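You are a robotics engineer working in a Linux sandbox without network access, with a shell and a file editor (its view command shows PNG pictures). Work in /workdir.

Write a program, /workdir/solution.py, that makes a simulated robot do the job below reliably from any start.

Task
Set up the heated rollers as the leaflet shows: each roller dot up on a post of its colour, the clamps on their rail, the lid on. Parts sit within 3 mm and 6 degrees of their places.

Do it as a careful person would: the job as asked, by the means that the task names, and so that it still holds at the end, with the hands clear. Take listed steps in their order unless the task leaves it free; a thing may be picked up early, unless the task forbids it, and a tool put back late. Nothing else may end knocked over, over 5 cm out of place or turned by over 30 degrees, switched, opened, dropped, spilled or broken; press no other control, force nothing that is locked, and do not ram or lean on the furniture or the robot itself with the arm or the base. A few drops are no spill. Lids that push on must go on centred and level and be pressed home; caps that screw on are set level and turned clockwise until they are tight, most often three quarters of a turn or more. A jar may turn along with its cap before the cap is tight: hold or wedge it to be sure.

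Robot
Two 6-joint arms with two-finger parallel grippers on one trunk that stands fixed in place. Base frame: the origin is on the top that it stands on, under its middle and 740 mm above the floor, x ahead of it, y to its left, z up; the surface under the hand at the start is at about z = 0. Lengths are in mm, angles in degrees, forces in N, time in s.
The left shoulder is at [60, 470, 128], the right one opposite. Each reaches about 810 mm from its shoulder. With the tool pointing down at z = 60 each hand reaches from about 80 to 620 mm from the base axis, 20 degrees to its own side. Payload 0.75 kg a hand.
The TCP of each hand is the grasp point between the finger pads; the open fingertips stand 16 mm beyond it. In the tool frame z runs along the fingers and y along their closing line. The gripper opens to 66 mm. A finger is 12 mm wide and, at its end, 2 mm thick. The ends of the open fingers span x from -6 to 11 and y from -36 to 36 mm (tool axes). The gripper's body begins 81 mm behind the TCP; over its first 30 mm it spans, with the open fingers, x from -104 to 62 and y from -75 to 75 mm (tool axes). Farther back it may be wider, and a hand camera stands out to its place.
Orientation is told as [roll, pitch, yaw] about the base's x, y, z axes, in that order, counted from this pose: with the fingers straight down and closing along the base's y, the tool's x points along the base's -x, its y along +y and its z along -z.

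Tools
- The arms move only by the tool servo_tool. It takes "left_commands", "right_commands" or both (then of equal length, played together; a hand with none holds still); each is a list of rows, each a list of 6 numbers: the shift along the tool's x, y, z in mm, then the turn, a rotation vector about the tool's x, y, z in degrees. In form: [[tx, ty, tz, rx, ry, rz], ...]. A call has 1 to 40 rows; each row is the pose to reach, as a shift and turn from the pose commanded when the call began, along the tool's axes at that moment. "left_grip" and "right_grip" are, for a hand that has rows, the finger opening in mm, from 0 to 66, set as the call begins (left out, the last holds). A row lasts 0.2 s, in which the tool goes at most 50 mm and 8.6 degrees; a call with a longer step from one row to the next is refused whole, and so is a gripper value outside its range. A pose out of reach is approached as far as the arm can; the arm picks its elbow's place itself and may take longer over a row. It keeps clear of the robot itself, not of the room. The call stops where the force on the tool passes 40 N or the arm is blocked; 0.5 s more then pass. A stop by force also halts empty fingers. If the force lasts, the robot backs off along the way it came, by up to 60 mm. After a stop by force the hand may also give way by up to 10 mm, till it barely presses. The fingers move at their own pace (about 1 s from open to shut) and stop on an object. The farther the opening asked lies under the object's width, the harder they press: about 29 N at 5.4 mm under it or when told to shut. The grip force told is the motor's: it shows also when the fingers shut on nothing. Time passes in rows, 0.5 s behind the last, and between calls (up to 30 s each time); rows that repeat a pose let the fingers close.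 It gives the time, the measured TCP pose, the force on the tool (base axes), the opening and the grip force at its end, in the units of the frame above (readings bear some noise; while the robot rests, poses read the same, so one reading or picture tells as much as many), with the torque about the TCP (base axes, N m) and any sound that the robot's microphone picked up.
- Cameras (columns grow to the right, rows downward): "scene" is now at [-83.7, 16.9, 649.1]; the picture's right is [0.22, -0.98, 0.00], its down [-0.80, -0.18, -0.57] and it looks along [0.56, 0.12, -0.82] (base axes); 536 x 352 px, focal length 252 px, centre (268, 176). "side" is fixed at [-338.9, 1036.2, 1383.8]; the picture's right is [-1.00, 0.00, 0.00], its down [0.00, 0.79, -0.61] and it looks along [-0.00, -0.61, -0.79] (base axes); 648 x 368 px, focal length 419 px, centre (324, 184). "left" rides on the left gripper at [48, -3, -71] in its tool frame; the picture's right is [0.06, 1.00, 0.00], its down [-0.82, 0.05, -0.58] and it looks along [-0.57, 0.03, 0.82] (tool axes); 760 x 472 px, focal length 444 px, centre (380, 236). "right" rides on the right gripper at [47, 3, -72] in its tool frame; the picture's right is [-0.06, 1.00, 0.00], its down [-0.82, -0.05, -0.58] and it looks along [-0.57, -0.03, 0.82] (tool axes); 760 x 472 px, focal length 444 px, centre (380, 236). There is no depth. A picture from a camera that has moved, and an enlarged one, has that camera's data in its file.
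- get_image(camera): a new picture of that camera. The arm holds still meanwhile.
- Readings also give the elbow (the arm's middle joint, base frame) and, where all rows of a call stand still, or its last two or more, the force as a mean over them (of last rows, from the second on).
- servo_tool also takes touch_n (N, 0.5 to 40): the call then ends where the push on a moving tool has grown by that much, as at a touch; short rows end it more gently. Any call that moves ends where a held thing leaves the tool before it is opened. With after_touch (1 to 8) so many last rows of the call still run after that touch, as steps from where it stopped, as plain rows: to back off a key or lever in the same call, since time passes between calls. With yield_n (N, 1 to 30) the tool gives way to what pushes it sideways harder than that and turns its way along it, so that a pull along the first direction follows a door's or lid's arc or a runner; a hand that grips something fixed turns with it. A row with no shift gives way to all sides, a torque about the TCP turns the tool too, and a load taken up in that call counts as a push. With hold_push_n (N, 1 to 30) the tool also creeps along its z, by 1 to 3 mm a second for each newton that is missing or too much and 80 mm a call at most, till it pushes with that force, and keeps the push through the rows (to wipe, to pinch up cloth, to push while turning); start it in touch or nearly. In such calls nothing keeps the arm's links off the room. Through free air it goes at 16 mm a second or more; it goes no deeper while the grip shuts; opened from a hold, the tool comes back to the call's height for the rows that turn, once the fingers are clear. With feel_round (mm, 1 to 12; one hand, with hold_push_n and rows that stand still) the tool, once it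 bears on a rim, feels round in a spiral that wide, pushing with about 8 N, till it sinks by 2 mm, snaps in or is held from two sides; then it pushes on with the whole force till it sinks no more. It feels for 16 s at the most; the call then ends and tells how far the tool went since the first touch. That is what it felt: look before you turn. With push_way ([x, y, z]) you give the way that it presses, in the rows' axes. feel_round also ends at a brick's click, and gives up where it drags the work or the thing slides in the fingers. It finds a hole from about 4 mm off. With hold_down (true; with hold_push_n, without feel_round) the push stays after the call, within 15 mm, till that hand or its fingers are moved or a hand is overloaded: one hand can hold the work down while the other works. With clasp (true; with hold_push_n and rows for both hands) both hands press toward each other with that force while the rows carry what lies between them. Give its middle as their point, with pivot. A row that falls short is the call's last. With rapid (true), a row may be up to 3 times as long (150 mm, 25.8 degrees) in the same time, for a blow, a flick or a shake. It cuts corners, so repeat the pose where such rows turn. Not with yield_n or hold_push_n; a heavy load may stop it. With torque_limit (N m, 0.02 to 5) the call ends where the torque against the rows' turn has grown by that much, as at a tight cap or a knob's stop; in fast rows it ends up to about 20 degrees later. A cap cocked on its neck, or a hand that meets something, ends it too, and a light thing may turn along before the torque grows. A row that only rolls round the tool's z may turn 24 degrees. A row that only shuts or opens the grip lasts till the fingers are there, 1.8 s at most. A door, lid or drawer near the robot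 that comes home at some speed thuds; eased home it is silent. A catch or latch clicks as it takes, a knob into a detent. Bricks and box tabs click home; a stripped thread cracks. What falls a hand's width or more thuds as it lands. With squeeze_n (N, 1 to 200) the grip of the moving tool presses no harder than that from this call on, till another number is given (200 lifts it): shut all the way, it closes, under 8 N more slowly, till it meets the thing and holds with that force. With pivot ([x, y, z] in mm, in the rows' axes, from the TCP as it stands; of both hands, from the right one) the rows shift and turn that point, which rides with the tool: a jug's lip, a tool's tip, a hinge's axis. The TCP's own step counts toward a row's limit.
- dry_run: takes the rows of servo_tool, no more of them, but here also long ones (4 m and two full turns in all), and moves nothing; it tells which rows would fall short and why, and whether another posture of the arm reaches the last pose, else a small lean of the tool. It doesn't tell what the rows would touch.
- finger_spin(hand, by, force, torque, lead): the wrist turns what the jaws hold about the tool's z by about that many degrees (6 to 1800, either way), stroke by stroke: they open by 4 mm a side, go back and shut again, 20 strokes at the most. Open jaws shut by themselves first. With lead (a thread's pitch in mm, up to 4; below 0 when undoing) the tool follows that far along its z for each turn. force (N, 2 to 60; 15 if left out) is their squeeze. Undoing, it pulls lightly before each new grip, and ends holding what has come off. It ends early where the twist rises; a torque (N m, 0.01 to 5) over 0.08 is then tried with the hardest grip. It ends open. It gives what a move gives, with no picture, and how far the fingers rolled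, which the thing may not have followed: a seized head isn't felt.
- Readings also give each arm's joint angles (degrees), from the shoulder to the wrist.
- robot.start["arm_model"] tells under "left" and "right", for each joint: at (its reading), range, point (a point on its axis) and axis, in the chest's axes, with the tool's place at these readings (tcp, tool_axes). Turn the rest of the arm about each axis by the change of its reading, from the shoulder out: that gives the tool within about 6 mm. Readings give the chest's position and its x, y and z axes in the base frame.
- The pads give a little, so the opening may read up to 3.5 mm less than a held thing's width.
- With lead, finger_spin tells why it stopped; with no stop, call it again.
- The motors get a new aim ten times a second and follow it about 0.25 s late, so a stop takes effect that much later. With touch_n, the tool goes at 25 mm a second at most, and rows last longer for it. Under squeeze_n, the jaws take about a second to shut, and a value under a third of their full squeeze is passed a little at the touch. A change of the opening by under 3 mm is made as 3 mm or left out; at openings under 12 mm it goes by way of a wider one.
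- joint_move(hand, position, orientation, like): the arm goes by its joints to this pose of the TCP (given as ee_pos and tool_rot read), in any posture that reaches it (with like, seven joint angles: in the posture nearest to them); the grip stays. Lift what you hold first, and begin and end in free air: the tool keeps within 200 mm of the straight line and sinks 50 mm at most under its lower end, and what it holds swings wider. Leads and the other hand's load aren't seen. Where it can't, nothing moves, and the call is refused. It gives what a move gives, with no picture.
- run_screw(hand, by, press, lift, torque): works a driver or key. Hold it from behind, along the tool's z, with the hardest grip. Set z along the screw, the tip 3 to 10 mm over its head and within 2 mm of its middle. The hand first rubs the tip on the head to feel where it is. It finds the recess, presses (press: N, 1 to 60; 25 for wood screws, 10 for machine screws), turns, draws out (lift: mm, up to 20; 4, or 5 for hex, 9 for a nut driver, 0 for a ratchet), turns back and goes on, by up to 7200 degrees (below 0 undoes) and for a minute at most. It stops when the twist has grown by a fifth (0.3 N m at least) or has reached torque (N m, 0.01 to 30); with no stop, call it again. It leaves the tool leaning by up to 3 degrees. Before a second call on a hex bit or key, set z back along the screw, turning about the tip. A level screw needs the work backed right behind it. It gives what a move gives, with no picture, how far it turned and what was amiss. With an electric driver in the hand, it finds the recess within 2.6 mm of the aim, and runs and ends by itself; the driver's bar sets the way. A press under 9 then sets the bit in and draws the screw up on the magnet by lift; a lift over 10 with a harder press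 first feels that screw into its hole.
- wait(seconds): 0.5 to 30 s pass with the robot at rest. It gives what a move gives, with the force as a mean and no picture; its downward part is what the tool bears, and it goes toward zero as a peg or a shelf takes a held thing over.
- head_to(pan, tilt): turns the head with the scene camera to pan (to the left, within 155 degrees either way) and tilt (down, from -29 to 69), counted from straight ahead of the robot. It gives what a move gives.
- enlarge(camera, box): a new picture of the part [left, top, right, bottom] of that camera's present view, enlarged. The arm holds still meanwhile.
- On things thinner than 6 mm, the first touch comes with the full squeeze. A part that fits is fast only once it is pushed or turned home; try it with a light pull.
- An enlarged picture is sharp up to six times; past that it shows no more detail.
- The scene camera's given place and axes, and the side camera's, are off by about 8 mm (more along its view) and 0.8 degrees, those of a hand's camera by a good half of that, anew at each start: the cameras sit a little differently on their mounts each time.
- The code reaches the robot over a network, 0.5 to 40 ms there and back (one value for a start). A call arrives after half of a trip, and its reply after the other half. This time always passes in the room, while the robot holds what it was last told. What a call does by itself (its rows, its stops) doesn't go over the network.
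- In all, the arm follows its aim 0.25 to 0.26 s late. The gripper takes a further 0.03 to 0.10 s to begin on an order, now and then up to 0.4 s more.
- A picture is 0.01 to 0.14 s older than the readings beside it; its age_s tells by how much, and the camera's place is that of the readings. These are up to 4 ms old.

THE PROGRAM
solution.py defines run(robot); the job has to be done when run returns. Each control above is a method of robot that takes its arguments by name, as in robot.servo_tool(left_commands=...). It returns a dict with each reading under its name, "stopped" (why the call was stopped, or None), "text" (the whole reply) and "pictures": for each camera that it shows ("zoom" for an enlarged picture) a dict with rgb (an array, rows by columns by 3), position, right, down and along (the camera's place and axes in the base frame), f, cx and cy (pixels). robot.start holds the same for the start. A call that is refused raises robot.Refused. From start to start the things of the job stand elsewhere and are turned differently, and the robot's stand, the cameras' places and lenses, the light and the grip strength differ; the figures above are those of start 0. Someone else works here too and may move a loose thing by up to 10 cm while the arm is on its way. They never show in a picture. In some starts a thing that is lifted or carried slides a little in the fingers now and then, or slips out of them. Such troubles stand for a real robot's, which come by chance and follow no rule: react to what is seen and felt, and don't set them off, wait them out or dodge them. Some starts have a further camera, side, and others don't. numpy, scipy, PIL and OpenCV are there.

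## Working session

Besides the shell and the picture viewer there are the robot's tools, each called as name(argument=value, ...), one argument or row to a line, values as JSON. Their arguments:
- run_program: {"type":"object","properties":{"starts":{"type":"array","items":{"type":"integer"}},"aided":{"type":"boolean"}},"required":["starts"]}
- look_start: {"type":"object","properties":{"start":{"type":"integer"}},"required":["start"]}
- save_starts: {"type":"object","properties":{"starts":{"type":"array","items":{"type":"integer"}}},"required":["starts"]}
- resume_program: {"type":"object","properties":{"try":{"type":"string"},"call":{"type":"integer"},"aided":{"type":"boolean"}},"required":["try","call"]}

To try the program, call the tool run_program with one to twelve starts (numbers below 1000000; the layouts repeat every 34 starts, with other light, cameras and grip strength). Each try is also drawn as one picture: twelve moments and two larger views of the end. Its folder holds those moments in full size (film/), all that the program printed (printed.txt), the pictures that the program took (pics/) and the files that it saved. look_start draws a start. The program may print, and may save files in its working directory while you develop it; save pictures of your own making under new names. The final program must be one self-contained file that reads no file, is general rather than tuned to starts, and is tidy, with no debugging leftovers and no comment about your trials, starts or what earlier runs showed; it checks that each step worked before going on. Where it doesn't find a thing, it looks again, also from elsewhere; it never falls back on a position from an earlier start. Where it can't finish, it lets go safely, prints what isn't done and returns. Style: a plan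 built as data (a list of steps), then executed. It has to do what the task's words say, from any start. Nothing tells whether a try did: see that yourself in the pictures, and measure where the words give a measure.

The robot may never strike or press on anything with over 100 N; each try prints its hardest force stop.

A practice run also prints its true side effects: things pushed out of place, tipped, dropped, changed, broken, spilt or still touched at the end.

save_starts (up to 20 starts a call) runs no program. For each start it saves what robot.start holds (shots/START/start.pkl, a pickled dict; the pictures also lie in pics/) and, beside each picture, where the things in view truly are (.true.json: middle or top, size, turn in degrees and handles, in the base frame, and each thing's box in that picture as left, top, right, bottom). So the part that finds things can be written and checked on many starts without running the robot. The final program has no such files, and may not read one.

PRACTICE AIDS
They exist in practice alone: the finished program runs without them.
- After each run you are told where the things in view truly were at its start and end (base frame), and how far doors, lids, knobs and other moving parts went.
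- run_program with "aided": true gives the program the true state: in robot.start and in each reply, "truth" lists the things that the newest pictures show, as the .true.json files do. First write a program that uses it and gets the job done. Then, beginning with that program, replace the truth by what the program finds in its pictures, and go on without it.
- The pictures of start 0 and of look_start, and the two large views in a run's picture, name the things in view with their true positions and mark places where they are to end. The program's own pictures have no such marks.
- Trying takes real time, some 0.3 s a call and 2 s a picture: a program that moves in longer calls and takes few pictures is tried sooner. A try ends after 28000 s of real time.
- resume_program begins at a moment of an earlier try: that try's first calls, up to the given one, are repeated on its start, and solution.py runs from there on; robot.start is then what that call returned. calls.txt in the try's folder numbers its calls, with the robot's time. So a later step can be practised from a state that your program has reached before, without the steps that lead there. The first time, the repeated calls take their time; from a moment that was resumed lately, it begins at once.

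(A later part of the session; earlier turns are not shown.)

run_program(
  starts=[104,105,106,107,108,109,110,111,112,113,115,117],
)

```text
start 104: the program ran to its end; ended at 688 s after 437 calls; force stops 0; side effects: none; picture: runs/034_start104/film.png
truly, at the start (base frame, mm): roller heater middle [328.0, 108.0, 47.0], turned -81.0 degrees; large purple hair roller middle [281.0, -185.0, 35.0], turned 90.0 degrees; large purple hair roller middle [397.0, -235.0, 35.0], turned 90.0 degrees; large purple hair roller middle [339.0, -285.0, 35.0], turned 90.0 degrees; large purple hair roller middle [455.0, -335.0, 35.0], turned 90.0 degrees; medium pink hair roller middle [455.0, -185.0, 35.0], turned 90.0 degrees; medium pink hair roller middle [339.0, -235.0, 35.0], turned 90.0 degrees; medium pink hair roller middle [397.0, -285.0, 35.0], turned 90.0 degrees; medium pink hair roller middle [114.0, -209.0, 31.0], turned -132.0 degrees; small teal hair roller middle [339.0, -185.0, 35.0], turned 90.0 degrees; small teal hair roller middle [455.0, -235.0, 35.0], turned 90.0 degrees; small teal hair roller middle [182.0, -413.0, 31.0], turned -147.0 degrees; small teal hair roller middle [397.0, -335.0, 35.0], turned 90.0 degrees; small teal hair roller middle [397.0, -185.0, 35.0], turned 90.0 degrees; yellow roller clamp middle [196.0, -246.0, 19.0], turned 106.0 degrees; yellow roller clamp middle [339.0, -383.0, 23.0], turned -15.0 degrees
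truly, at the end (base frame, mm): roller heater middle [328.0, 108.0, 47.0], turned -81.0 degrees; large purple hair roller middle [355.0, 219.0, 79.0], turned 99.0 degrees; large purple hair roller middle [380.0, 62.0, 79.0], turned 69.0 degrees; large purple hair roller middle [363.0, 166.0, 79.0], turned 144.0 degrees; large purple hair roller middle [371.0, 114.0, 79.0], turned 55.0 degrees; medium pink hair roller middle [322.0, 160.0, 79.0], turned 144.0 degrees; medium pink hair roller middle [330.0, 108.0, 79.0], turned 99.0 degrees; medium pink hair roller middle [339.0, 55.0, 79.0], turned 98.0 degrees; medium pink hair roller middle [313.0, 212.0, 79.0], turned -33.0 degrees; small teal hair roller middle [286.0, 128.0, 79.0], turned 113.0 degrees; small teal hair roller middle [279.0, 170.0, 79.0], turned 100.0 degrees; small teal hair roller middle [299.0, 45.0, 79.0], turned 12.0 degrees; small teal hair roller middle [293.0, 87.0, 79.0], turned 131.0 degrees; small teal hair roller middle [273.0, 210.0, 79.0], turned 159.0 degrees; yellow roller clamp middle [392.0, 7.0, 67.0], turned -81.0 degrees; yellow roller clamp middle [300.0, -7.0, 67.0], turned -81.0 degrees
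[437] The rollers, the clamps and the lid are in place.
[437] calls 437 sim 688 real 634

start 105: the program ran to its end; ended at 689 s after 431 calls; force stops 0; side effects: none; picture: runs/034_start105/film.png
truly, at the start (base frame, mm): roller heater middle [339.0, -34.0, 47.0], turned -3.0 degrees; large purple hair roller middle [281.0, -185.0, 35.0], turned 90.0 degrees; large purple hair roller middle [397.0, -235.0, 35.0], turned 90.0 degrees; large purple hair roller middle [339.0, -285.0, 35.0], turned 90.0 degrees; large purple hair roller middle [455.0, -335.0, 35.0], turned 90.0 degrees; medium pink hair roller middle [455.0, -185.0, 35.0], turned 90.0 degrees; medium pink hair roller middle [339.0, -235.0, 35.0], turned 90.0 degrees; medium pink hair roller middle [397.0, -285.0, 35.0], turned 90.0 degrees; medium pink hair roller middle [187.0, -281.0, 13.0], turned -3.0 degrees; small teal hair roller middle [339.0, -185.0, 35.0], turned 90.0 degrees; small teal hair roller middle [455.0, -235.0, 35.0], turned 90.0 degrees; small teal hair roller middle [201.0, -361.0, 10.0], turned 53.0 degrees; small teal hair roller middle [397.0, -335.0, 35.0], turned 90.0 degrees; small teal hair roller middle [397.0, -185.0, 35.0], turned 90.0 degrees; yellow roller clamp middle [266.0, -251.0, 23.0], turned -105.0 degrees; yellow roller clamp middle [339.0, -383.0, 23.0], turned -15.0 degrees
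truly, at the end (base frame, mm): roller heater middle [339.0, -34.0, 47.0], turned -3.0 degrees; large purple hair roller middle [236.0, 15.0, 79.0], turned 105.0 degrees; large purple hair roller middle [395.0, 7.0, 79.0], turned 60.0 degrees; large purple hair roller middle [289.0, 13.0, 79.0], turned 103.0 degrees; large purple hair roller middle [341.0, 10.0, 79.0], turned 116.0 degrees; medium pink hair roller middle [339.0, -32.0, 79.0], turned 101.0 degrees; medium pink hair roller middle [286.0, -30.0, 79.0], turned 102.0 degrees; medium pink hair roller middle [234.0, -27.0, 79.0], turned 134.0 degrees; medium pink hair roller middle [392.0, -35.0, 79.0], turned 117.0 degrees; small teal hair roller middle [227.0, -67.0, 79.0], turned 117.0 degrees; small teal hair roller middle [352.0, -73.0, 79.0], turned 131.0 degrees; small teal hair roller middle [394.0, -75.0, 79.0], turned 175.0 degrees; small teal hair roller middle [310.0, -71.0, 79.0], turned 103.0 degrees; small teal hair roller middle [268.0, -69.0, 79.0], turned 88.0 degrees; yellow roller clamp middle [447.0, -55.0, 67.0], turned -3.0 degrees; yellow roller clamp middle [446.0, -86.0, 67.0], turned -3.0 degrees
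[431] The rollers, the clamps and the lid are in place.
[431] calls 431 sim 689 real 616

start 106: the program ran to its end; ended at 945 s after 580 calls; force stops 0; side effects: none; picture: runs/034_start106/film.png
truly, at the start (base frame, mm): roller heater middle [294.0, 134.0, 47.0], turned 19.0 degrees; large purple hair roller middle [281.0, -185.0, 35.0], turned 90.0 degrees; large purple hair roller middle [397.0, -235.0, 35.0], turned 90.0 degrees; large purple hair roller middle [339.0, -285.0, 35.0], turned 90.0 degrees; large purple hair roller middle [455.0, -335.0, 35.0], turned 90.0 degrees; medium pink hair roller middle [455.0, -185.0, 35.0], turned 90.0 degrees; medium pink hair roller middle [339.0, -235.0, 35.0], turned 90.0 degrees; medium pink hair roller middle [397.0, -285.0, 35.0], turned 90.0 degrees; medium pink hair roller middle [198.0, -205.0, 31.0], turned 25.0 degrees; small teal hair roller middle [339.0, -185.0, 35.0], turned 90.0 degrees; small teal hair roller middle [455.0, -235.0, 35.0], turned 90.0 degrees; small teal hair roller middle [133.0, -371.0, 31.0], turned 152.0 degrees; small teal hair roller middle [397.0, -335.0, 35.0], turned 90.0 degrees; small teal hair roller middle [397.0, -185.0, 35.0], turned 90.0 degrees; yellow roller clamp middle [238.0, -283.0, 21.0], turned 19.0 degrees; yellow roller clamp middle [339.0, -383.0, 23.0], turned -15.0 degrees
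truly, at the end (base frame, mm): roller heater middle [294.0, 135.0, 47.0], turned 19.0 degrees; large purple hair roller middle [230.0, 158.0, 79.0], turned -82.0 degrees; large purple hair roller middle [330.0, 194.0, 79.0], turned 169.0 degrees; large purple hair roller middle [280.0, 176.0, 79.0], turned -174.0 degrees; large purple hair roller middle [179.0, 141.0, 79.0], turned 156.0 degrees; medium pink hair roller middle [244.0, 119.0, 79.0], turned 169.0 degrees; medium pink hair roller middle [193.0, 102.0, 79.0], turned 118.0 degrees; medium pink hair roller middle [293.0, 137.0, 79.0], turned 137.0 degrees; medium pink hair roller middle [343.0, 154.0, 79.0], turned 30.0 degrees; small teal hair roller middle [242.0, 76.0, 79.0], turned 91.0 degrees; small teal hair roller middle [203.0, 62.0, 79.0], turned 139.0 degrees; small teal hair roller middle [360.0, 118.0, 79.0], turned 156.0 degrees; small teal hair roller middle [282.0, 90.0, 79.0], turned 123.0 degrees; small teal hair roller middle [321.0, 104.0, 79.0], turned 95.0 degrees; yellow roller clamp middle [403.0, 155.0, 67.0], turned 19.0 degrees; yellow roller clamp middle [413.0, 126.0, 67.0], turned 20.0 degrees
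[483] the clamp part has turned in the fingers
[580] The rollers, the clamps and the lid are in place.
[580] calls 580 sim 945 real 893

start 107: the program ran to its end; ended at 870 s after 525 calls; force stops 0; side effects: none; picture: runs/034_start107/film.png
truly, at the start (base frame, mm): roller heater middle [308.0, 109.0, 47.0], turned 19.0 degrees; large purple hair roller middle [281.0, -185.0, 35.0], turned 90.0 degrees; large purple hair roller middle [397.0, -235.0, 35.0], turned 90.0 degrees; large purple hair roller middle [339.0, -285.0, 35.0], turned 90.0 degrees; large purple hair roller middle [455.0, -335.0, 35.0], turned 90.0 degrees; medium pink hair roller middle [455.0, -185.0, 35.0], turned 90.0 degrees; medium pink hair roller middle [339.0, -235.0, 35.0], turned 90.0 degrees; medium pink hair roller middle [397.0, -285.0, 35.0], turned 90.0 degrees; medium pink hair roller middle [276.0, -250.0, 35.0], turned 22.0 degrees; small teal hair roller middle [339.0, -185.0, 35.0], turned 90.0 degrees; small teal hair roller middle [455.0, -235.0, 35.0], turned 90.0 degrees; small teal hair roller middle [277.0, -389.0, 35.0], turned -70.0 degrees; small teal hair roller middle [397.0, -335.0, 35.0], turned 90.0 degrees; small teal hair roller middle [397.0, -185.0, 35.0], turned 90.0 degrees; yellow roller clamp middle [196.0, -385.0, 19.0], turned 164.0 degrees; yellow roller clamp middle [339.0, -383.0, 23.0], turned -15.0 degrees
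truly, at the end (base frame, mm): roller heater middle [308.0, 109.0, 47.0], turned 19.0 degrees; large purple hair roller middle [294.0, 151.0, 79.0], turned 94.0 degrees; large purple hair roller middle [344.0, 168.0, 79.0], turned 153.0 degrees; large purple hair roller middle [244.0, 134.0, 79.0], turned 93.0 degrees; large purple hair roller middle [194.0, 117.0, 79.0], turned 154.0 degrees; medium pink hair roller middle [308.0, 111.0, 79.0], turned 165.0 degrees; medium pink hair roller middle [257.0, 94.0, 79.0], turned 137.0 degrees; medium pink hair roller middle [357.0, 128.0, 79.0], turned 154.0 degrees; medium pink hair roller middle [207.0, 77.0, 79.0], turned 56.0 degrees; small teal hair roller middle [255.0, 51.0, 79.0], turned 86.0 degrees; small teal hair roller middle [216.0, 38.0, 79.0], turned 124.0 degrees; small teal hair roller middle [374.0, 91.0, 79.0], turned -54.0 degrees; small teal hair roller middle [295.0, 64.0, 79.0], turned 123.0 degrees; small teal hair roller middle [335.0, 78.0, 79.0], turned 154.0 degrees; yellow roller clamp middle [396.0, 187.0, 67.0], turned 19.0 degrees; yellow roller clamp middle [427.0, 100.0, 67.0], turned 19.0 degrees
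[525] The rollers, the clamps and the lid are in place.
[525] calls 525 sim 870 real 775

start 108: the program ran to its end; ended at 593 s after 417 calls; force stops 0; side effects: none; picture: runs/034_start108/film.png
truly, at the start (base frame, mm): roller heater middle [318.0, -9.0, 47.0], turned 175.0 degrees; large purple hair roller middle [281.0, -185.0, 35.0], turned 90.0 degrees; large purple hair roller middle [397.0, -235.0, 35.0], turned 90.0 degrees; large purple hair roller middle [339.0, -285.0, 35.0], turned 90.0 degrees; large purple hair roller middle [455.0, -335.0, 35.0], turned 90.0 degrees; medium pink hair roller middle [455.0, -185.0, 35.0], turned 90.0 degrees; medium pink hair roller middle [339.0, -235.0, 35.0], turned 90.0 degrees; medium pink hair roller middle [397.0, -285.0, 35.0], turned 90.0 degrees; medium pink hair roller middle [183.0, -249.0, 31.0], turned -159.0 degrees; small teal hair roller middle [339.0, -185.0, 35.0], turned 90.0 degrees; small teal hair roller middle [455.0, -235.0, 35.0], turned 90.0 degrees; small teal hair roller middle [278.0, -248.0, 35.0], turned 31.0 degrees; small teal hair roller middle [397.0, -335.0, 35.0], turned 90.0 degrees; small teal hair roller middle [397.0, -185.0, 35.0], turned 90.0 degrees; yellow roller clamp middle [203.0, -364.0, 19.0], turned -83.0 degrees; yellow roller clamp middle [339.0, -383.0, 23.0], turned -15.0 degrees
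truly, at the end (base frame, mm): roller heater middle [318.0, -9.0, 47.0], turned 175.0 degrees; large purple hair roller middle [368.0, -57.0, 79.0], turned 72.0 degrees; large purple hair roller middle [315.0, -53.0, 79.0], turned 85.0 degrees; large purple hair roller middle [420.0, -61.0, 79.0], turned 115.0 degrees; large purple hair roller middle [261.0, -49.0, 79.0], turned 85.0 degrees; medium pink hair roller middle [318.0, -11.0, 79.0], turned 115.0 degrees; medium pink hair roller middle [424.0, -20.0, 79.0], turned 115.0 degrees; medium pink hair roller middle [370.0, -16.0, 79.0], turned 132.0 degrees; medium pink hair roller middle [265.0, -7.0, 79.0], turned -103.0 degrees; small teal hair roller middle [389.0, 23.0, 79.0], turned 100.0 degrees; small teal hair roller middle [431.0, 20.0, 79.0], turned 142.0 degrees; small teal hair roller middle [306.0, 30.0, 79.0], turned 72.0 degrees; small teal hair roller middle [264.0, 34.0, 79.0], turned 130.0 degrees; small teal hair roller middle [347.0, 27.0, 79.0], turned 84.0 degrees; yellow roller clamp middle [205.0, -46.0, 67.0], turned -5.0 degrees; yellow roller clamp middle [214.0, 46.0, 67.0], turned -4.0 degrees
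[417] The rollers, the clamps and the lid are in place.
[417] calls 417 sim 593 real 547

start 109: the program ran to its end; ended at 870 s after 531 calls; force stops 0; side effects: none; picture: runs/034_start109/film.png
truly, at the start (base frame, mm): roller heater middle [354.0, 116.0, 47.0], turned 36.0 degrees; large purple hair roller middle [282.0, -181.0, 35.0], turned 90.0 degrees; large purple hair roller middle [397.0, -231.0, 35.0], turned 90.0 degrees; large purple hair roller middle [339.0, -281.0, 35.0], turned 90.0 degrees; large purple hair roller middle [455.0, -331.0, 35.0], turned 90.0 degrees; medium pink hair roller middle [456.0, -181.0, 35.0], turned 90.0 degrees; medium pink hair roller middle [339.0, -231.0, 35.0], turned 90.0 degrees; medium pink hair roller middle [397.0, -281.0, 35.0], turned 90.0 degrees; medium pink hair roller middle [192.0, -280.0, 31.0], turned 124.0 degrees; small teal hair roller middle [340.0, -181.0, 35.0], turned 90.0 degrees; small teal hair roller middle [455.0, -231.0, 35.0], turned 90.0 degrees; small teal hair roller middle [201.0, -224.0, 31.0], turned -137.0 degrees; small teal hair roller middle [397.0, -331.0, 35.0], turned 90.0 degrees; small teal hair roller middle [398.0, -181.0, 35.0], turned 90.0 degrees; yellow roller clamp middle [251.0, -253.0, 21.0], turned -4.0 degrees; yellow roller clamp middle [339.0, -379.0, 23.0], turned -15.0 degrees
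truly, at the end (base frame, mm): roller heater middle [354.0, 116.0, 47.0], turned 36.0 degrees; large purple hair roller middle [328.0, 152.0, 79.0], turned 95.0 degrees; large purple hair roller middle [371.0, 183.0, 79.0], turned -174.0 degrees; large purple hair roller middle [243.0, 90.0, 79.0], turned 141.0 degrees; large purple hair roller middle [285.0, 121.0, 79.0], turned 125.0 degrees; medium pink hair roller middle [310.0, 87.0, 79.0], turned 109.0 degrees; medium pink hair roller middle [267.0, 56.0, 79.0], turned 126.0 degrees; medium pink hair roller middle [353.0, 118.0, 79.0], turned 155.0 degrees; medium pink hair roller middle [395.0, 149.0, 79.0], turned -170.0 degrees; small teal hair roller middle [354.0, 70.0, 79.0], turned 82.0 degrees; small teal hair roller middle [321.0, 46.0, 79.0], turned 133.0 degrees; small teal hair roller middle [389.0, 94.0, 79.0], turned 34.0 degrees; small teal hair roller middle [422.0, 119.0, 79.0], turned 158.0 degrees; small teal hair roller middle [287.0, 21.0, 79.0], turned 125.0 degrees; yellow roller clamp middle [470.0, 141.0, 67.0], turned 36.0 degrees; yellow roller clamp middle [452.0, 167.0, 67.0], turned 36.0 degrees
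[531] The rollers, the clamps and the lid are in place.
[531] calls 531 sim 870 real 759

start 110: the program ran to its end; ended at 772 s after 480 calls; force stops 0; side effects: none; picture: runs/034_start110/film.png
truly, at the start (base frame, mm): roller heater middle [288.0, 38.0, 47.0], turned -147.0 degrees; large purple hair roller middle [281.0, -185.0, 35.0], turned 90.0 degrees; large purple hair roller middle [397.0, -235.0, 35.0], turned 90.0 degrees; large purple hair roller middle [339.0, -285.0, 35.0], turned 90.0 degrees; large purple hair roller middle [455.0, -335.0, 35.0], turned 90.0 degrees; medium pink hair roller middle [455.0, -185.0, 35.0], turned 90.0 degrees; medium pink hair roller middle [339.0, -235.0, 35.0], turned 90.0 degrees; medium pink hair roller middle [397.0, -285.0, 35.0], turned 90.0 degrees; medium pink hair roller middle [194.0, -397.0, 31.0], turned 164.0 degrees; small teal hair roller middle [339.0, -185.0, 35.0], turned 90.0 degrees; small teal hair roller middle [455.0, -235.0, 35.0], turned 90.0 degrees; small teal hair roller middle [230.0, -201.0, 31.0], turned 62.0 degrees; small teal hair roller middle [397.0, -335.0, 35.0], turned 90.0 degrees; small teal hair roller middle [397.0, -185.0, 35.0], turned 90.0 degrees; yellow roller clamp middle [141.0, -309.0, 19.0], turned 151.0 degrees; yellow roller clamp middle [339.0, -383.0, 23.0], turned -15.0 degrees
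truly, at the end (base frame, mm): roller heater middle [286.0, 35.0, 47.0], turned -146.0 degrees; large purple hair roller middle [311.0, -1.0, 79.0], turned 109.0 degrees; large purple hair roller middle [267.0, -31.0, 79.0], turned 107.0 degrees; large purple hair roller middle [356.0, 28.0, 79.0], turned 124.0 degrees; large purple hair roller middle [399.0, 58.0, 79.0], turned 134.0 degrees; medium pink hair roller middle [244.0, 3.0, 79.0], turned 125.0 degrees; medium pink hair roller middle [332.0, 63.0, 79.0], turned 139.0 degrees; medium pink hair roller middle [288.0, 34.0, 79.0], turned 170.0 degrees; medium pink hair roller middle [376.0, 92.0, 79.0], turned -135.0 degrees; small teal hair roller middle [288.0, 81.0, 79.0], turned 109.0 degrees; small teal hair roller middle [322.0, 105.0, 79.0], turned 155.0 degrees; small teal hair roller middle [356.0, 127.0, 79.0], turned 113.0 degrees; small teal hair roller middle [218.0, 35.0, 79.0], turned 169.0 degrees; small teal hair roller middle [253.0, 58.0, 79.0], turned 154.0 degrees; yellow roller clamp middle [222.0, -64.0, 67.0], turned -146.0 degrees; yellow roller clamp middle [169.0, 12.0, 67.0], turned 34.0 degrees
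[30] a purple part has gone from before the fingers
[156] the pink part does not go in
[480] The rollers, the clamps and the lid are in place.
[480] calls 480 sim 772 real 765

start 111: the program ran to its end; ended at 813 s after 511 calls; force stops 0; side effects: none; picture: runs/034_start111/film.png
truly, at the start (base frame, mm): roller heater middle [300.0, 41.0, 47.0], turned 87.0 degrees; large purple hair roller middle [281.0, -185.0, 35.0], turned 90.0 degrees; large purple hair roller middle [397.0, -235.0, 35.0], turned 90.0 degrees; large purple hair roller middle [339.0, -285.0, 35.0], turned 90.0 degrees; large purple hair roller middle [455.0, -335.0, 35.0], turned 90.0 degrees; medium pink hair roller middle [455.0, -185.0, 35.0], turned 90.0 degrees; medium pink hair roller middle [339.0, -235.0, 35.0], turned 90.0 degrees; medium pink hair roller middle [397.0, -285.0, 35.0], turned 90.0 degrees; medium pink hair roller middle [184.0, -409.0, 31.0], turned -78.0 degrees; small teal hair roller middle [339.0, -185.0, 35.0], turned 90.0 degrees; small teal hair roller middle [455.0, -235.0, 35.0], turned 90.0 degrees; small teal hair roller middle [127.0, -236.0, 31.0], turned -81.0 degrees; small teal hair roller middle [397.0, -335.0, 35.0], turned 90.0 degrees; small teal hair roller middle [397.0, -185.0, 35.0], turned 90.0 degrees; yellow roller clamp middle [85.0, -191.0, 19.0], turned 76.0 degrees; yellow roller clamp middle [339.0, -383.0, 23.0], turned -15.0 degrees
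truly, at the end (base frame, mm): roller heater middle [299.0, 39.0, 47.0], turned 88.0 degrees; large purple hair roller middle [252.0, -65.0, 79.0], turned 105.0 degrees; large purple hair roller middle [253.0, -12.0, 79.0], turned 118.0 degrees; large purple hair roller middle [257.0, 93.0, 79.0], turned 115.0 degrees; large purple hair roller middle [255.0, 41.0, 79.0], turned 135.0 degrees; medium pink hair roller middle [297.0, 39.0, 79.0], turned 73.0 degrees; medium pink hair roller middle [293.0, -67.0, 79.0], turned 73.0 degrees; medium pink hair roller middle [295.0, -14.0, 79.0], turned 89.0 degrees; medium pink hair roller middle [299.0, 92.0, 79.0], turned 99.0 degrees; small teal hair roller middle [336.0, 11.0, 79.0], turned 98.0 degrees; small teal hair roller middle [337.0, 52.0, 79.0], turned 120.0 degrees; small teal hair roller middle [339.0, 95.0, 79.0], turned -158.0 degrees; small teal hair roller middle [334.0, -30.0, 79.0], turned 163.0 degrees; small teal hair roller middle [334.0, -72.0, 79.0], turned 70.0 degrees; yellow roller clamp middle [318.0, 146.0, 67.0], turned 88.0 degrees; yellow roller clamp middle [349.0, 146.0, 67.0], turned 88.0 degrees
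[339] a clamp part has gone from before the fingers
[511] The rollers, the clamps and the lid are in place.
[511] calls 511 sim 813 real 723

start 112: the program ran to its end; ended at 909 s after 542 calls; force stops 0; side effects: none; picture: runs/034_start112/film.png
truly, at the start (base frame, mm): roller heater middle [318.0, 55.0, 47.0], turned 30.0 degrees; large purple hair roller middle [281.0, -185.0, 35.0], turned 90.0 degrees; large purple hair roller middle [397.0, -235.0, 35.0], turned 90.0 degrees; large purple hair roller middle [339.0, -285.0, 35.0], turned 90.0 degrees; large purple hair roller middle [455.0, -335.0, 35.0], turned 90.0 degrees; medium pink hair roller middle [455.0, -185.0, 35.0], turned 90.0 degrees; medium pink hair roller middle [339.0, -235.0, 35.0], turned 90.0 degrees; medium pink hair roller middle [397.0, -285.0, 35.0], turned 90.0 degrees; medium pink hair roller middle [191.0, -383.0, 31.0], turned -82.0 degrees; small teal hair roller middle [339.0, -185.0, 35.0], turned 90.0 degrees; small teal hair roller middle [455.0, -235.0, 35.0], turned 90.0 degrees; small teal hair roller middle [282.0, -240.0, 35.0], turned -67.0 degrees; small teal hair roller middle [397.0, -335.0, 35.0], turned 90.0 degrees; small teal hair roller middle [397.0, -185.0, 35.0], turned 90.0 degrees; yellow roller clamp middle [201.0, -232.0, 19.0], turned -122.0 degrees; yellow roller clamp middle [339.0, -383.0, 23.0], turned -15.0 degrees
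truly, at the end (base frame, mm): roller heater middle [318.0, 56.0, 47.0], turned 31.0 degrees; large purple hair roller middle [251.0, 67.0, 79.0], turned 106.0 degrees; large purple hair roller middle [341.0, 121.0, 79.0], turned -76.0 degrees; large purple hair roller middle [204.0, 40.0, 79.0], turned 135.0 degrees; large purple hair roller middle [295.0, 93.0, 79.0], turned 124.0 degrees; medium pink hair roller middle [317.0, 57.0, 79.0], turned 119.0 degrees; medium pink hair roller middle [272.0, 30.0, 79.0], turned 121.0 degrees; medium pink hair roller middle [226.0, 4.0, 79.0], turned 138.0 degrees; medium pink hair roller middle [363.0, 85.0, 79.0], turned 142.0 degrees; small teal hair roller middle [243.0, -33.0, 79.0], turned 116.0 degrees; small teal hair roller middle [315.0, 9.0, 79.0], turned 122.0 degrees; small teal hair roller middle [386.0, 53.0, 79.0], turned -105.0 degrees; small teal hair roller middle [351.0, 31.0, 79.0], turned 107.0 degrees; small teal hair roller middle [280.0, -12.0, 79.0], turned 103.0 degrees; yellow roller clamp middle [389.0, 151.0, 67.0], turned -149.0 degrees; yellow roller clamp middle [436.0, 71.0, 67.0], turned 31.0 degrees
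[434] the clamp part has turned in the fingers
[542] The rollers, the clamps and the lid are in place.
[542] calls 542 sim 909 real 894

start 113: the program ran to its end; ended at 598 s after 397 calls; force stops 0; side effects: none; picture: runs/034_start113/film.png
truly, at the start (base frame, mm): roller heater middle [283.0, 36.0, 47.0], turned -175.0 degrees; large purple hair roller middle [281.0, -185.0, 35.0], turned 90.0 degrees; large purple hair roller middle [397.0, -235.0, 35.0], turned 90.0 degrees; large purple hair roller middle [339.0, -285.0, 35.0], turned 90.0 degrees; large purple hair roller middle [455.0, -335.0, 35.0], turned 90.0 degrees; medium pink hair roller middle [455.0, -185.0, 35.0], turned 90.0 degrees; medium pink hair roller middle [339.0, -235.0, 35.0], turned 90.0 degrees; medium pink hair roller middle [397.0, -285.0, 35.0], turned 90.0 degrees; medium pink hair roller middle [209.0, -368.0, 31.0], turned -175.0 degrees; small teal hair roller middle [339.0, -185.0, 35.0], turned 90.0 degrees; small teal hair roller middle [455.0, -235.0, 35.0], turned 90.0 degrees; small teal hair roller middle [139.0, -214.0, 31.0], turned 156.0 degrees; small teal hair roller middle [397.0, -335.0, 35.0], turned 90.0 degrees; small teal hair roller middle [397.0, -185.0, 35.0], turned 90.0 degrees; yellow roller clamp middle [207.0, -278.0, 19.0], turned 145.0 degrees; yellow roller clamp middle [339.0, -383.0, 23.0], turned -15.0 degrees
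truly, at the end (base frame, mm): roller heater middle [283.0, 36.0, 47.0], turned -175.0 degrees; large purple hair roller middle [339.0, -3.0, 79.0], turned 95.0 degrees; large purple hair roller middle [286.0, -8.0, 79.0], turned 95.0 degrees; large purple hair roller middle [392.0, 1.0, 79.0], turned 109.0 degrees; large purple hair roller middle [233.0, -13.0, 79.0], turned 95.0 degrees; medium pink hair roller middle [336.0, 39.0, 79.0], turned 123.0 degrees; medium pink hair roller middle [388.0, 44.0, 79.0], turned 109.0 degrees; medium pink hair roller middle [283.0, 34.0, 79.0], turned 140.0 degrees; medium pink hair roller middle [230.0, 29.0, 79.0], turned 129.0 degrees; small teal hair roller middle [264.0, 73.0, 79.0], turned 138.0 degrees; small teal hair roller middle [389.0, 83.0, 79.0], turned 110.0 degrees; small teal hair roller middle [223.0, 69.0, 79.0], turned 40.0 degrees; small teal hair roller middle [306.0, 76.0, 79.0], turned 110.0 degrees; small teal hair roller middle [347.0, 80.0, 79.0], turned 95.0 degrees; yellow roller clamp middle [175.0, 10.0, 67.0], turned -175.0 degrees; yellow roller clamp middle [170.0, 74.0, 67.0], turned 5.0 degrees
[397] The rollers, the clamps and the lid are in place.
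[397] calls 397 sim 598 real 541

start 115: the program ran to its end; ended at 626 s after 429 calls; force stops 0; side effects: none; picture: runs/034_start115/film.png
truly, at the start (base frame, mm): roller heater middle [346.0, -47.0, 47.0], turned 180.0 degrees; large purple hair roller middle [281.0, -185.0, 35.0], turned 90.0 degrees; large purple hair roller middle [397.0, -235.0, 35.0], turned 90.0 degrees; large purple hair roller middle [339.0, -285.0, 35.0], turned 90.0 degrees; large purple hair roller middle [455.0, -335.0, 35.0], turned 90.0 degrees; medium pink hair roller middle [455.0, -185.0, 35.0], turned 90.0 degrees; medium pink hair roller middle [339.0, -235.0, 35.0], turned 90.0 degrees; medium pink hair roller middle [397.0, -285.0, 35.0], turned 90.0 degrees; medium pink hair roller middle [178.0, -268.0, 31.0], turned 14.0 degrees; small teal hair roller middle [339.0, -185.0, 35.0], turned 90.0 degrees; small teal hair roller middle [455.0, -235.0, 35.0], turned 90.0 degrees; small teal hair roller middle [176.0, -349.0, 31.0], turned -68.0 degrees; small teal hair roller middle [397.0, -335.0, 35.0], turned 90.0 degrees; small teal hair roller middle [397.0, -185.0, 35.0], turned 90.0 degrees; yellow roller clamp middle [139.0, -329.0, 19.0], turned -167.0 degrees; yellow roller clamp middle [339.0, -383.0, 23.0], turned -15.0 degrees
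truly, at the end (base frame, mm): roller heater middle [346.0, -47.0, 47.0], turned 179.0 degrees; large purple hair roller middle [399.0, -91.0, 79.0], turned 75.0 degrees; large purple hair roller middle [345.0, -91.0, 79.0], turned 102.0 degrees; large purple hair roller middle [451.0, -91.0, 79.0], turned 105.0 degrees; large purple hair roller middle [293.0, -91.0, 79.0], turned 87.0 degrees; medium pink hair roller middle [346.0, -49.0, 79.0], turned 104.0 degrees; medium pink hair roller middle [452.0, -50.0, 79.0], turned 119.0 degrees; medium pink hair roller middle [399.0, -49.0, 79.0], turned 134.0 degrees; medium pink hair roller middle [293.0, -48.0, 79.0], turned 59.0 degrees; small teal hair roller middle [373.0, -9.0, 79.0], turned 89.0 degrees; small teal hair roller middle [415.0, -10.0, 79.0], turned 119.0 degrees; small teal hair roller middle [290.0, -8.0, 79.0], turned 37.0 degrees; small teal hair roller middle [331.0, -9.0, 79.0], turned 150.0 degrees; small teal hair roller middle [456.0, -10.0, 79.0], turned 103.0 degrees; yellow roller clamp middle [237.0, -92.0, 67.0], turned -1.0 degrees; yellow roller clamp middle [237.0, 1.0, 67.0], turned 0.0 degrees
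[390] the fingers have not shut on a lid part
[429] The rollers, the clamps and the lid are in place.
[429] calls 429 sim 626 real 547

start 117: the program ran to its end; ended at 799 s after 501 calls; force stops 0; side effects: none; picture: runs/034_start117/film.png
truly, at the start (base frame, mm): roller heater middle [317.0, 50.0, 47.0], turned 98.0 degrees; large purple hair roller middle [281.0, -185.0, 35.0], turned 90.0 degrees; large purple hair roller middle [397.0, -235.0, 35.0], turned 90.0 degrees; large purple hair roller middle [339.0, -285.0, 35.0], turned 90.0 degrees; large purple hair roller middle [455.0, -335.0, 35.0], turned 90.0 degrees; medium pink hair roller middle [455.0, -185.0, 35.0], turned 90.0 degrees; medium pink hair roller middle [339.0, -235.0, 35.0], turned 90.0 degrees; medium pink hair roller middle [397.0, -285.0, 35.0], turned 90.0 degrees; medium pink hair roller middle [290.0, -234.0, 35.0], turned -21.0 degrees; small teal hair roller middle [339.0, -185.0, 35.0], turned 90.0 degrees; small teal hair roller middle [455.0, -235.0, 35.0], turned 90.0 degrees; small teal hair roller middle [190.0, -362.0, 10.0], turned 136.0 degrees; small teal hair roller middle [397.0, -335.0, 35.0], turned 90.0 degrees; small teal hair roller middle [397.0, -185.0, 35.0], turned 90.0 degrees; yellow roller clamp middle [271.0, -295.0, 23.0], turned -75.0 degrees; yellow roller clamp middle [339.0, -383.0, 23.0], turned -15.0 degrees
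truly, at the end (base frame, mm): roller heater middle [317.0, 49.0, 47.0], turned 99.0 degrees; large purple hair roller middle [281.0, -10.0, 79.0], turned 100.0 degrees; large purple hair roller middle [265.0, 95.0, 79.0], turned 105.0 degrees; large purple hair roller middle [288.0, -62.0, 79.0], turned 114.0 degrees; large purple hair roller middle [273.0, 43.0, 79.0], turned 144.0 degrees; medium pink hair roller middle [307.0, 101.0, 79.0], turned -160.0 degrees; medium pink hair roller middle [315.0, 50.0, 79.0], turned 68.0 degrees; medium pink hair roller middle [322.0, -4.0, 79.0], turned 84.0 degrees; medium pink hair roller middle [330.0, -55.0, 79.0], turned -28.0 degrees; small teal hair roller middle [371.0, -53.0, 79.0], turned 82.0 degrees; small teal hair roller middle [364.0, -13.0, 79.0], turned 70.0 degrees; small teal hair roller middle [345.0, 112.0, 79.0], turned -168.0 degrees; small teal hair roller middle [351.0, 70.0, 79.0], turned 85.0 degrees; small teal hair roller middle [358.0, 29.0, 79.0], turned 113.0 degrees; yellow roller clamp middle [346.0, 164.0, 67.0], turned 98.0 degrees; yellow roller clamp middle [316.0, 159.0, 67.0], turned 99.0 degrees
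[501] The rollers, the clamps and the lid are in place.
[501] calls 501 sim 799 real 712
```

```bash
cd /workdir; ls; ls runs | tail -15; cat build.sh; cat dev/l3.py; wc -l src/*.py
```

```text
build.sh
dev
pics
runs
shots
solution.py
src
start0
trace.txt
032_start85
032_start86
032_start87
034_start104
034_start105
034_start106
034_start107
034_start108
034_start109
034_start110
034_start111
034_start112
034_start113
034_start115
034_start117
#!/bin/bash
cd /workdir; cat src/[0-9]*.py > dev/sol.py; cat dev/sol.py "$@" > solution.py
# the lid checks of runs, cropped to the joint
from v import *
import re
ims=[]
for pat in sys.argv[1:]:
  for d in sorted(glob.glob('/workdir/runs/'+pat)):
    name=d.split('/')[-1]; r=Run(name)
    for n in [int(m) for m in re.findall(r'\[(\d+) \d+s\]\s+GAPES',open(d+'/trace.txt').read())][-2:]:
        v=r.view(n); h,w=v.rgb.shape[:2]; a=np.clip(v.rgb*1.25,0,255).astype(np.uint8)[:int(h*.55)]
        a=cv2.resize(a,(500,170),interpolation=cv2.INTER_AREA); cv2.putText(a,name[4:]+':%d'%n,(5,16),0,.5,(255,255,0),2); ims.append(a)
while len(ims)%4: ims.append(ims[0]*0)
save('g',grid(ims,4))
  180 src/00_head.py
  368 src/10_vision.py
  149 src/20_model.py
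  163 src/30_arm.py
  310 src/40_world.py
  315 src/50_plan.py
  430 src/60_job.py
 1915 total
```

save_starts(
  starts=[104,105,106,107,108,109,110,111,112,113,115,117],
)

```text
shots/104: start.pkl, pics/000_scene.true.json, pics/000_right.true.json, pics/000_left.true.json, pics/000_side.true.json
shots/105: start.pkl, pics/000_scene.true.json, pics/000_right.true.json, pics/000_left.true.json, pics/000_side.true.json
shots/106: start.pkl, pics/000_scene.true.json, pics/000_right.true.json, pics/000_left.true.json, pics/000_side.true.json
shots/107: start.pkl, pics/000_scene.true.json, pics/000_right.true.json, pics/000_left.true.json, pics/000_side.true.json
shots/108: start.pkl, pics/000_scene.true.json, pics/000_right.true.json, pics/000_left.true.json, pics/000_side.true.json
shots/109: start.pkl, pics/000_scene.true.json, pics/000_right.true.json, pics/000_left.true.json, pics/000_side.true.json
shots/110: start.pkl, pics/000_scene.true.json, pics/000_right.true.json, pics/000_left.true.json, pics/000_side.true.json
shots/111: start.pkl, pics/000_scene.true.json, pics/000_right.true.json, pics/000_left.true.json, pics/000_side.true.json
shots/112: start.pkl, pics/000_scene.true.json, pics/000_right.true.json, pics/000_left.true.json, pics/000_side.true.json
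shots/113: start.pkl, pics/000_scene.true.json, pics/000_right.true.json, pics/000_left.true.json, pics/000_side.true.json
shots/115: start.pkl, pics/000_scene.true.json, pics/000_right.true.json, pics/000_left.true.json, pics/000_side.true.json
shots/117: start.pkl, pics/000_scene.true.json, pics/000_right.true.json, pics/000_left.true.json, pics/000_side.true.json
```

```bash
cd /workdir/dev; python l3.py '034_*'; cat ../src/00_head.py
```

```text
"""Set up the heated rollers: purple, pink and teal rollers on their posts, the clamps on the rail, the lid on.

The scene camera finds the things.  The hand cameras calibrate the soft arms on the coloured rings and red
dots, and measure each part against its place just before it goes in.  Lengths are in mm; poses are 4 x 4
matrices in the base frame.
"""
import itertools
from dataclasses import dataclass, replace
from functools import partial

import cv2
import numpy as np
from scipy.spatial.transform import Rotation

DEG = np.pi / 180
UP = np.array([0., 0., 1.])


class Trouble(Exception):
    """A step didn't work; a new look and another try may help."""


# ---------------------------------------------------------------- geometry

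def about(axis, angle):
    """The rotation about a coordinate axis; like the helpers below, it takes whole arrays too."""
    R = np.zeros(np.shape(angle) + (3, 3))
    i, j = (axis + 1) % 3, (axis + 2) % 3
    R[..., axis, axis] = 1
    R[..., i, i] = R[..., j, j] = np.cos(angle)
    R[..., j, i], R[..., i, j] = np.sin(angle), -np.sin(angle)
    return R


rx, ry, rz = (partial(about, axis) for axis in range(3))


def turn(vector):
    return cv2.Rodrigues(np.array(vector, float))[0]


def turn_of(T):
    return Rotation.from_matrix(T[..., :3, :3]).as_rotvec()


def pose(position=(0, 0, 0), R=np.eye(3)):
    T = np.zeros(np.broadcast_shapes(np.shape(position)[:-1], R.shape[:-2]) + (4, 4))
    T[..., :3, :3], T[..., :3, 3], T[..., 3, 3] = R, position, 1
    return T


def flat(x, y, yaw, z=0.):
    return pose((x, y, z), rz(yaw))


def inv(T):
    back = np.swapaxes(T[..., :3, :3], -1, -2)
    return pose(-(back @ T[..., :3, 3:])[..., 0], back)


def apply(T, points):
    points = np.asarray(points, float)
    if points.ndim == 1:
        return T[..., :3, :3] @ points + T[..., :3, 3]
    return points @ np.swapaxes(T[..., :3, :3], -1, -2) + T[..., None, :3, 3]


def nudge(T, by):
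    """T shifted by by[:3] and turned about its own origin by by[3:] degrees, in the outer frame's axes."""
    return pose(T[:3, 3] + by[:3], turn(np.asarray(by[3:]) * DEG) @ T[:3, :3])


def shifted(T, by):
    return pose(T[..., :3, 3] + by, T[..., :3, :3])


def between(A, B, part):
    """The pose that part of the way from A to B."""
    return nudge(A, part * np.r_[B[:3, 3] - A[:3, 3], turn_of(B @ inv(A)) / DEG])


def heading(vector):
    return np.arctan2(vector[..., 1], vector[..., 0])


def wrap(angle, period=2 * np.pi):
    return (angle + period / 2) % period - period / 2


def unit(v):
    return v / np.maximum(np.linalg.norm(v, axis=-1, keepdims=True), 1e-9)


def angle_between(a, b):
    return np.arccos(np.clip((unit(a) * unit(b)).sum(-1), -1, 1)) / DEG


def circle(radius, z=0., count=32):
    a = np.arange(count) * 2 * np.pi / count
    return np.c_[radius * np.cos(a), radius * np.sin(a), np.full(count, z)]


def corners(xs, ys, zs):
    return np.array(list(itertools.product(xs, ys, zs)), float)


def column(T, radius, low, high):
    """A cylinder along the z of T as a solid, which is a box with round corners: (middle, half size, radius)."""
    return T @ pose((low + high) / 2 * UP), (radius, radius, (high - low) / 2), radius


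# ---------------------------------------------------------------- the things

ROLLER_RADIUS = {'purple': 16.5, 'pink': 13.5, 'teal': 10.5}
ROLLER_HEIGHT = 62.
DOT_RADIUS, HALO_RADIUS = 2.95, 4.8
RING_RADIUS = {'purple': 12.5, 'pink': 10.6, 'teal': 8.5}
POST_RADIUS = {'purple': 9., 'pink': 7., 'teal': 5.}
HEATER_HALF = (143., 74.)
LEDGE_Z, DECK_Z, RAIL_Z, POST_Z = 40., 48.2, 66., 94.
FLOOR_Z = 2.  # between the table and the tray's floor
TRAY_RIM_Z = 10.
CLAMP_HEIGHT, ARCH_HEIGHT, ARCH_RADIUS = 37.8, 26.9, 14.75
LID_HALF, LID_HEIGHT = (143., 73.), 77.
BAR_HALF, BAR_Z = (40., 6.8, 6.), 99.

# Places on the heater: the kind of part and its x, y in the heater's frame.
POSTS = ([('purple', -106 + 53. * i, 43.9) for i in range(4)]
         + [('pink', -106 + 53. * i, 1.9) for i in range(4)]
         + [('teal', -110.05 + 41.75 * i, -38.) for i in range(5)])
BAYS = [('clamp', 109., -46.5 + 31 * i) for i in range(4)]
PLACES = POSTS + BAYS + [('lid', 0., 0.)]


def roller_shape(radius):
    """The slim body between its two rims; the dot stands a little proud of the upper one."""
    return [np.r_[circle(radius - less, low, 48), circle(radius - less, high, 48)]
            for less, low, high in ((0.05, 0., 3.), (0.62, 3., 58.3), (0.05, 58.3, ROLLER_HEIGHT - 0.7))]


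def clamp_shape():
    """The arch in straight pieces, open along y, and the fin on top."""
    a = np.linspace(0, np.pi, 9)
    outer, inner = [np.r_[[[r, 0]], np.c_[r * np.cos(a), ARCH_HEIGHT - ARCH_RADIUS + r * np.sin(a)], [[-r, 0]]]
                    for r in (ARCH_RADIUS, ARCH_RADIUS - 1.8)]
    pieces = [np.array([(x, y, z) for x, z in np.r_[outer[i:i + 2], inner[i:i + 2]] for y in (-12.85, 12.85)])
              for i in range(len(outer) - 1)]
    return pieces + [corners((-1.5, 1.5), (-9.9, 9.9), (ARCH_HEIGHT - 1, CLAMP_HEIGHT))]


def finger_shape(opening, side):
    """Points on the edges of one tapering finger, in the tool frame."""
    levels = np.array([16.5, 11, 6, 1, -5, -10, -15, -20, -26, -43, -60])
    far, near, thick = (np.interp(-levels, (-16.5, 26, 60), size)
                        for size in ((-1.7, -9, -28), (8.1, 19, 28), (3.2, 17, 28)))
    return np.concatenate([np.c_[x, side * (opening / 2 + y), levels] for x in (far, near) for y in (0 * thick, thick)])


def lid_shape():
    return [corners(*[(-half, half) for half in LID_HALF], (0, LID_HEIGHT)),
            corners(*[(-half, half) for half in BAR_HALF]) + BAR_Z * UP]


SHAPES = {'clamp': clamp_shape(), 'lid': lid_shape(), **{kind: roller_shape(r) for kind, r in ROLLER_RADIUS.items()}}
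MIDDLES = {kind: np.concatenate(shape)[:, 2].max() / 2 * UP for kind, shape in SHAPES.items()}
END_OVER_END = pose(ROLLER_HEIGHT * UP, ry(np.pi))


def rests(kind):
    """The ways in which a thing can rest on a level top, its middle over the origin; the first is upright."""
    if kind == 'lid':
        turns = [np.eye(3)]
    elif kind == 'clamp':
        turns = [np.eye(3), rx(90 * DEG), ry(122 * DEG)]
    else:
        turns = [np.eye(3), ry(90 * DEG), ry(180 * DEG)]
    poses = [pose(-R @ MIDDLES[kind], R) for R in turns]
    return [shifted(T, -apply(T, np.concatenate(SHAPES[kind]))[:, 2].min() * UP) for T in poses]
```

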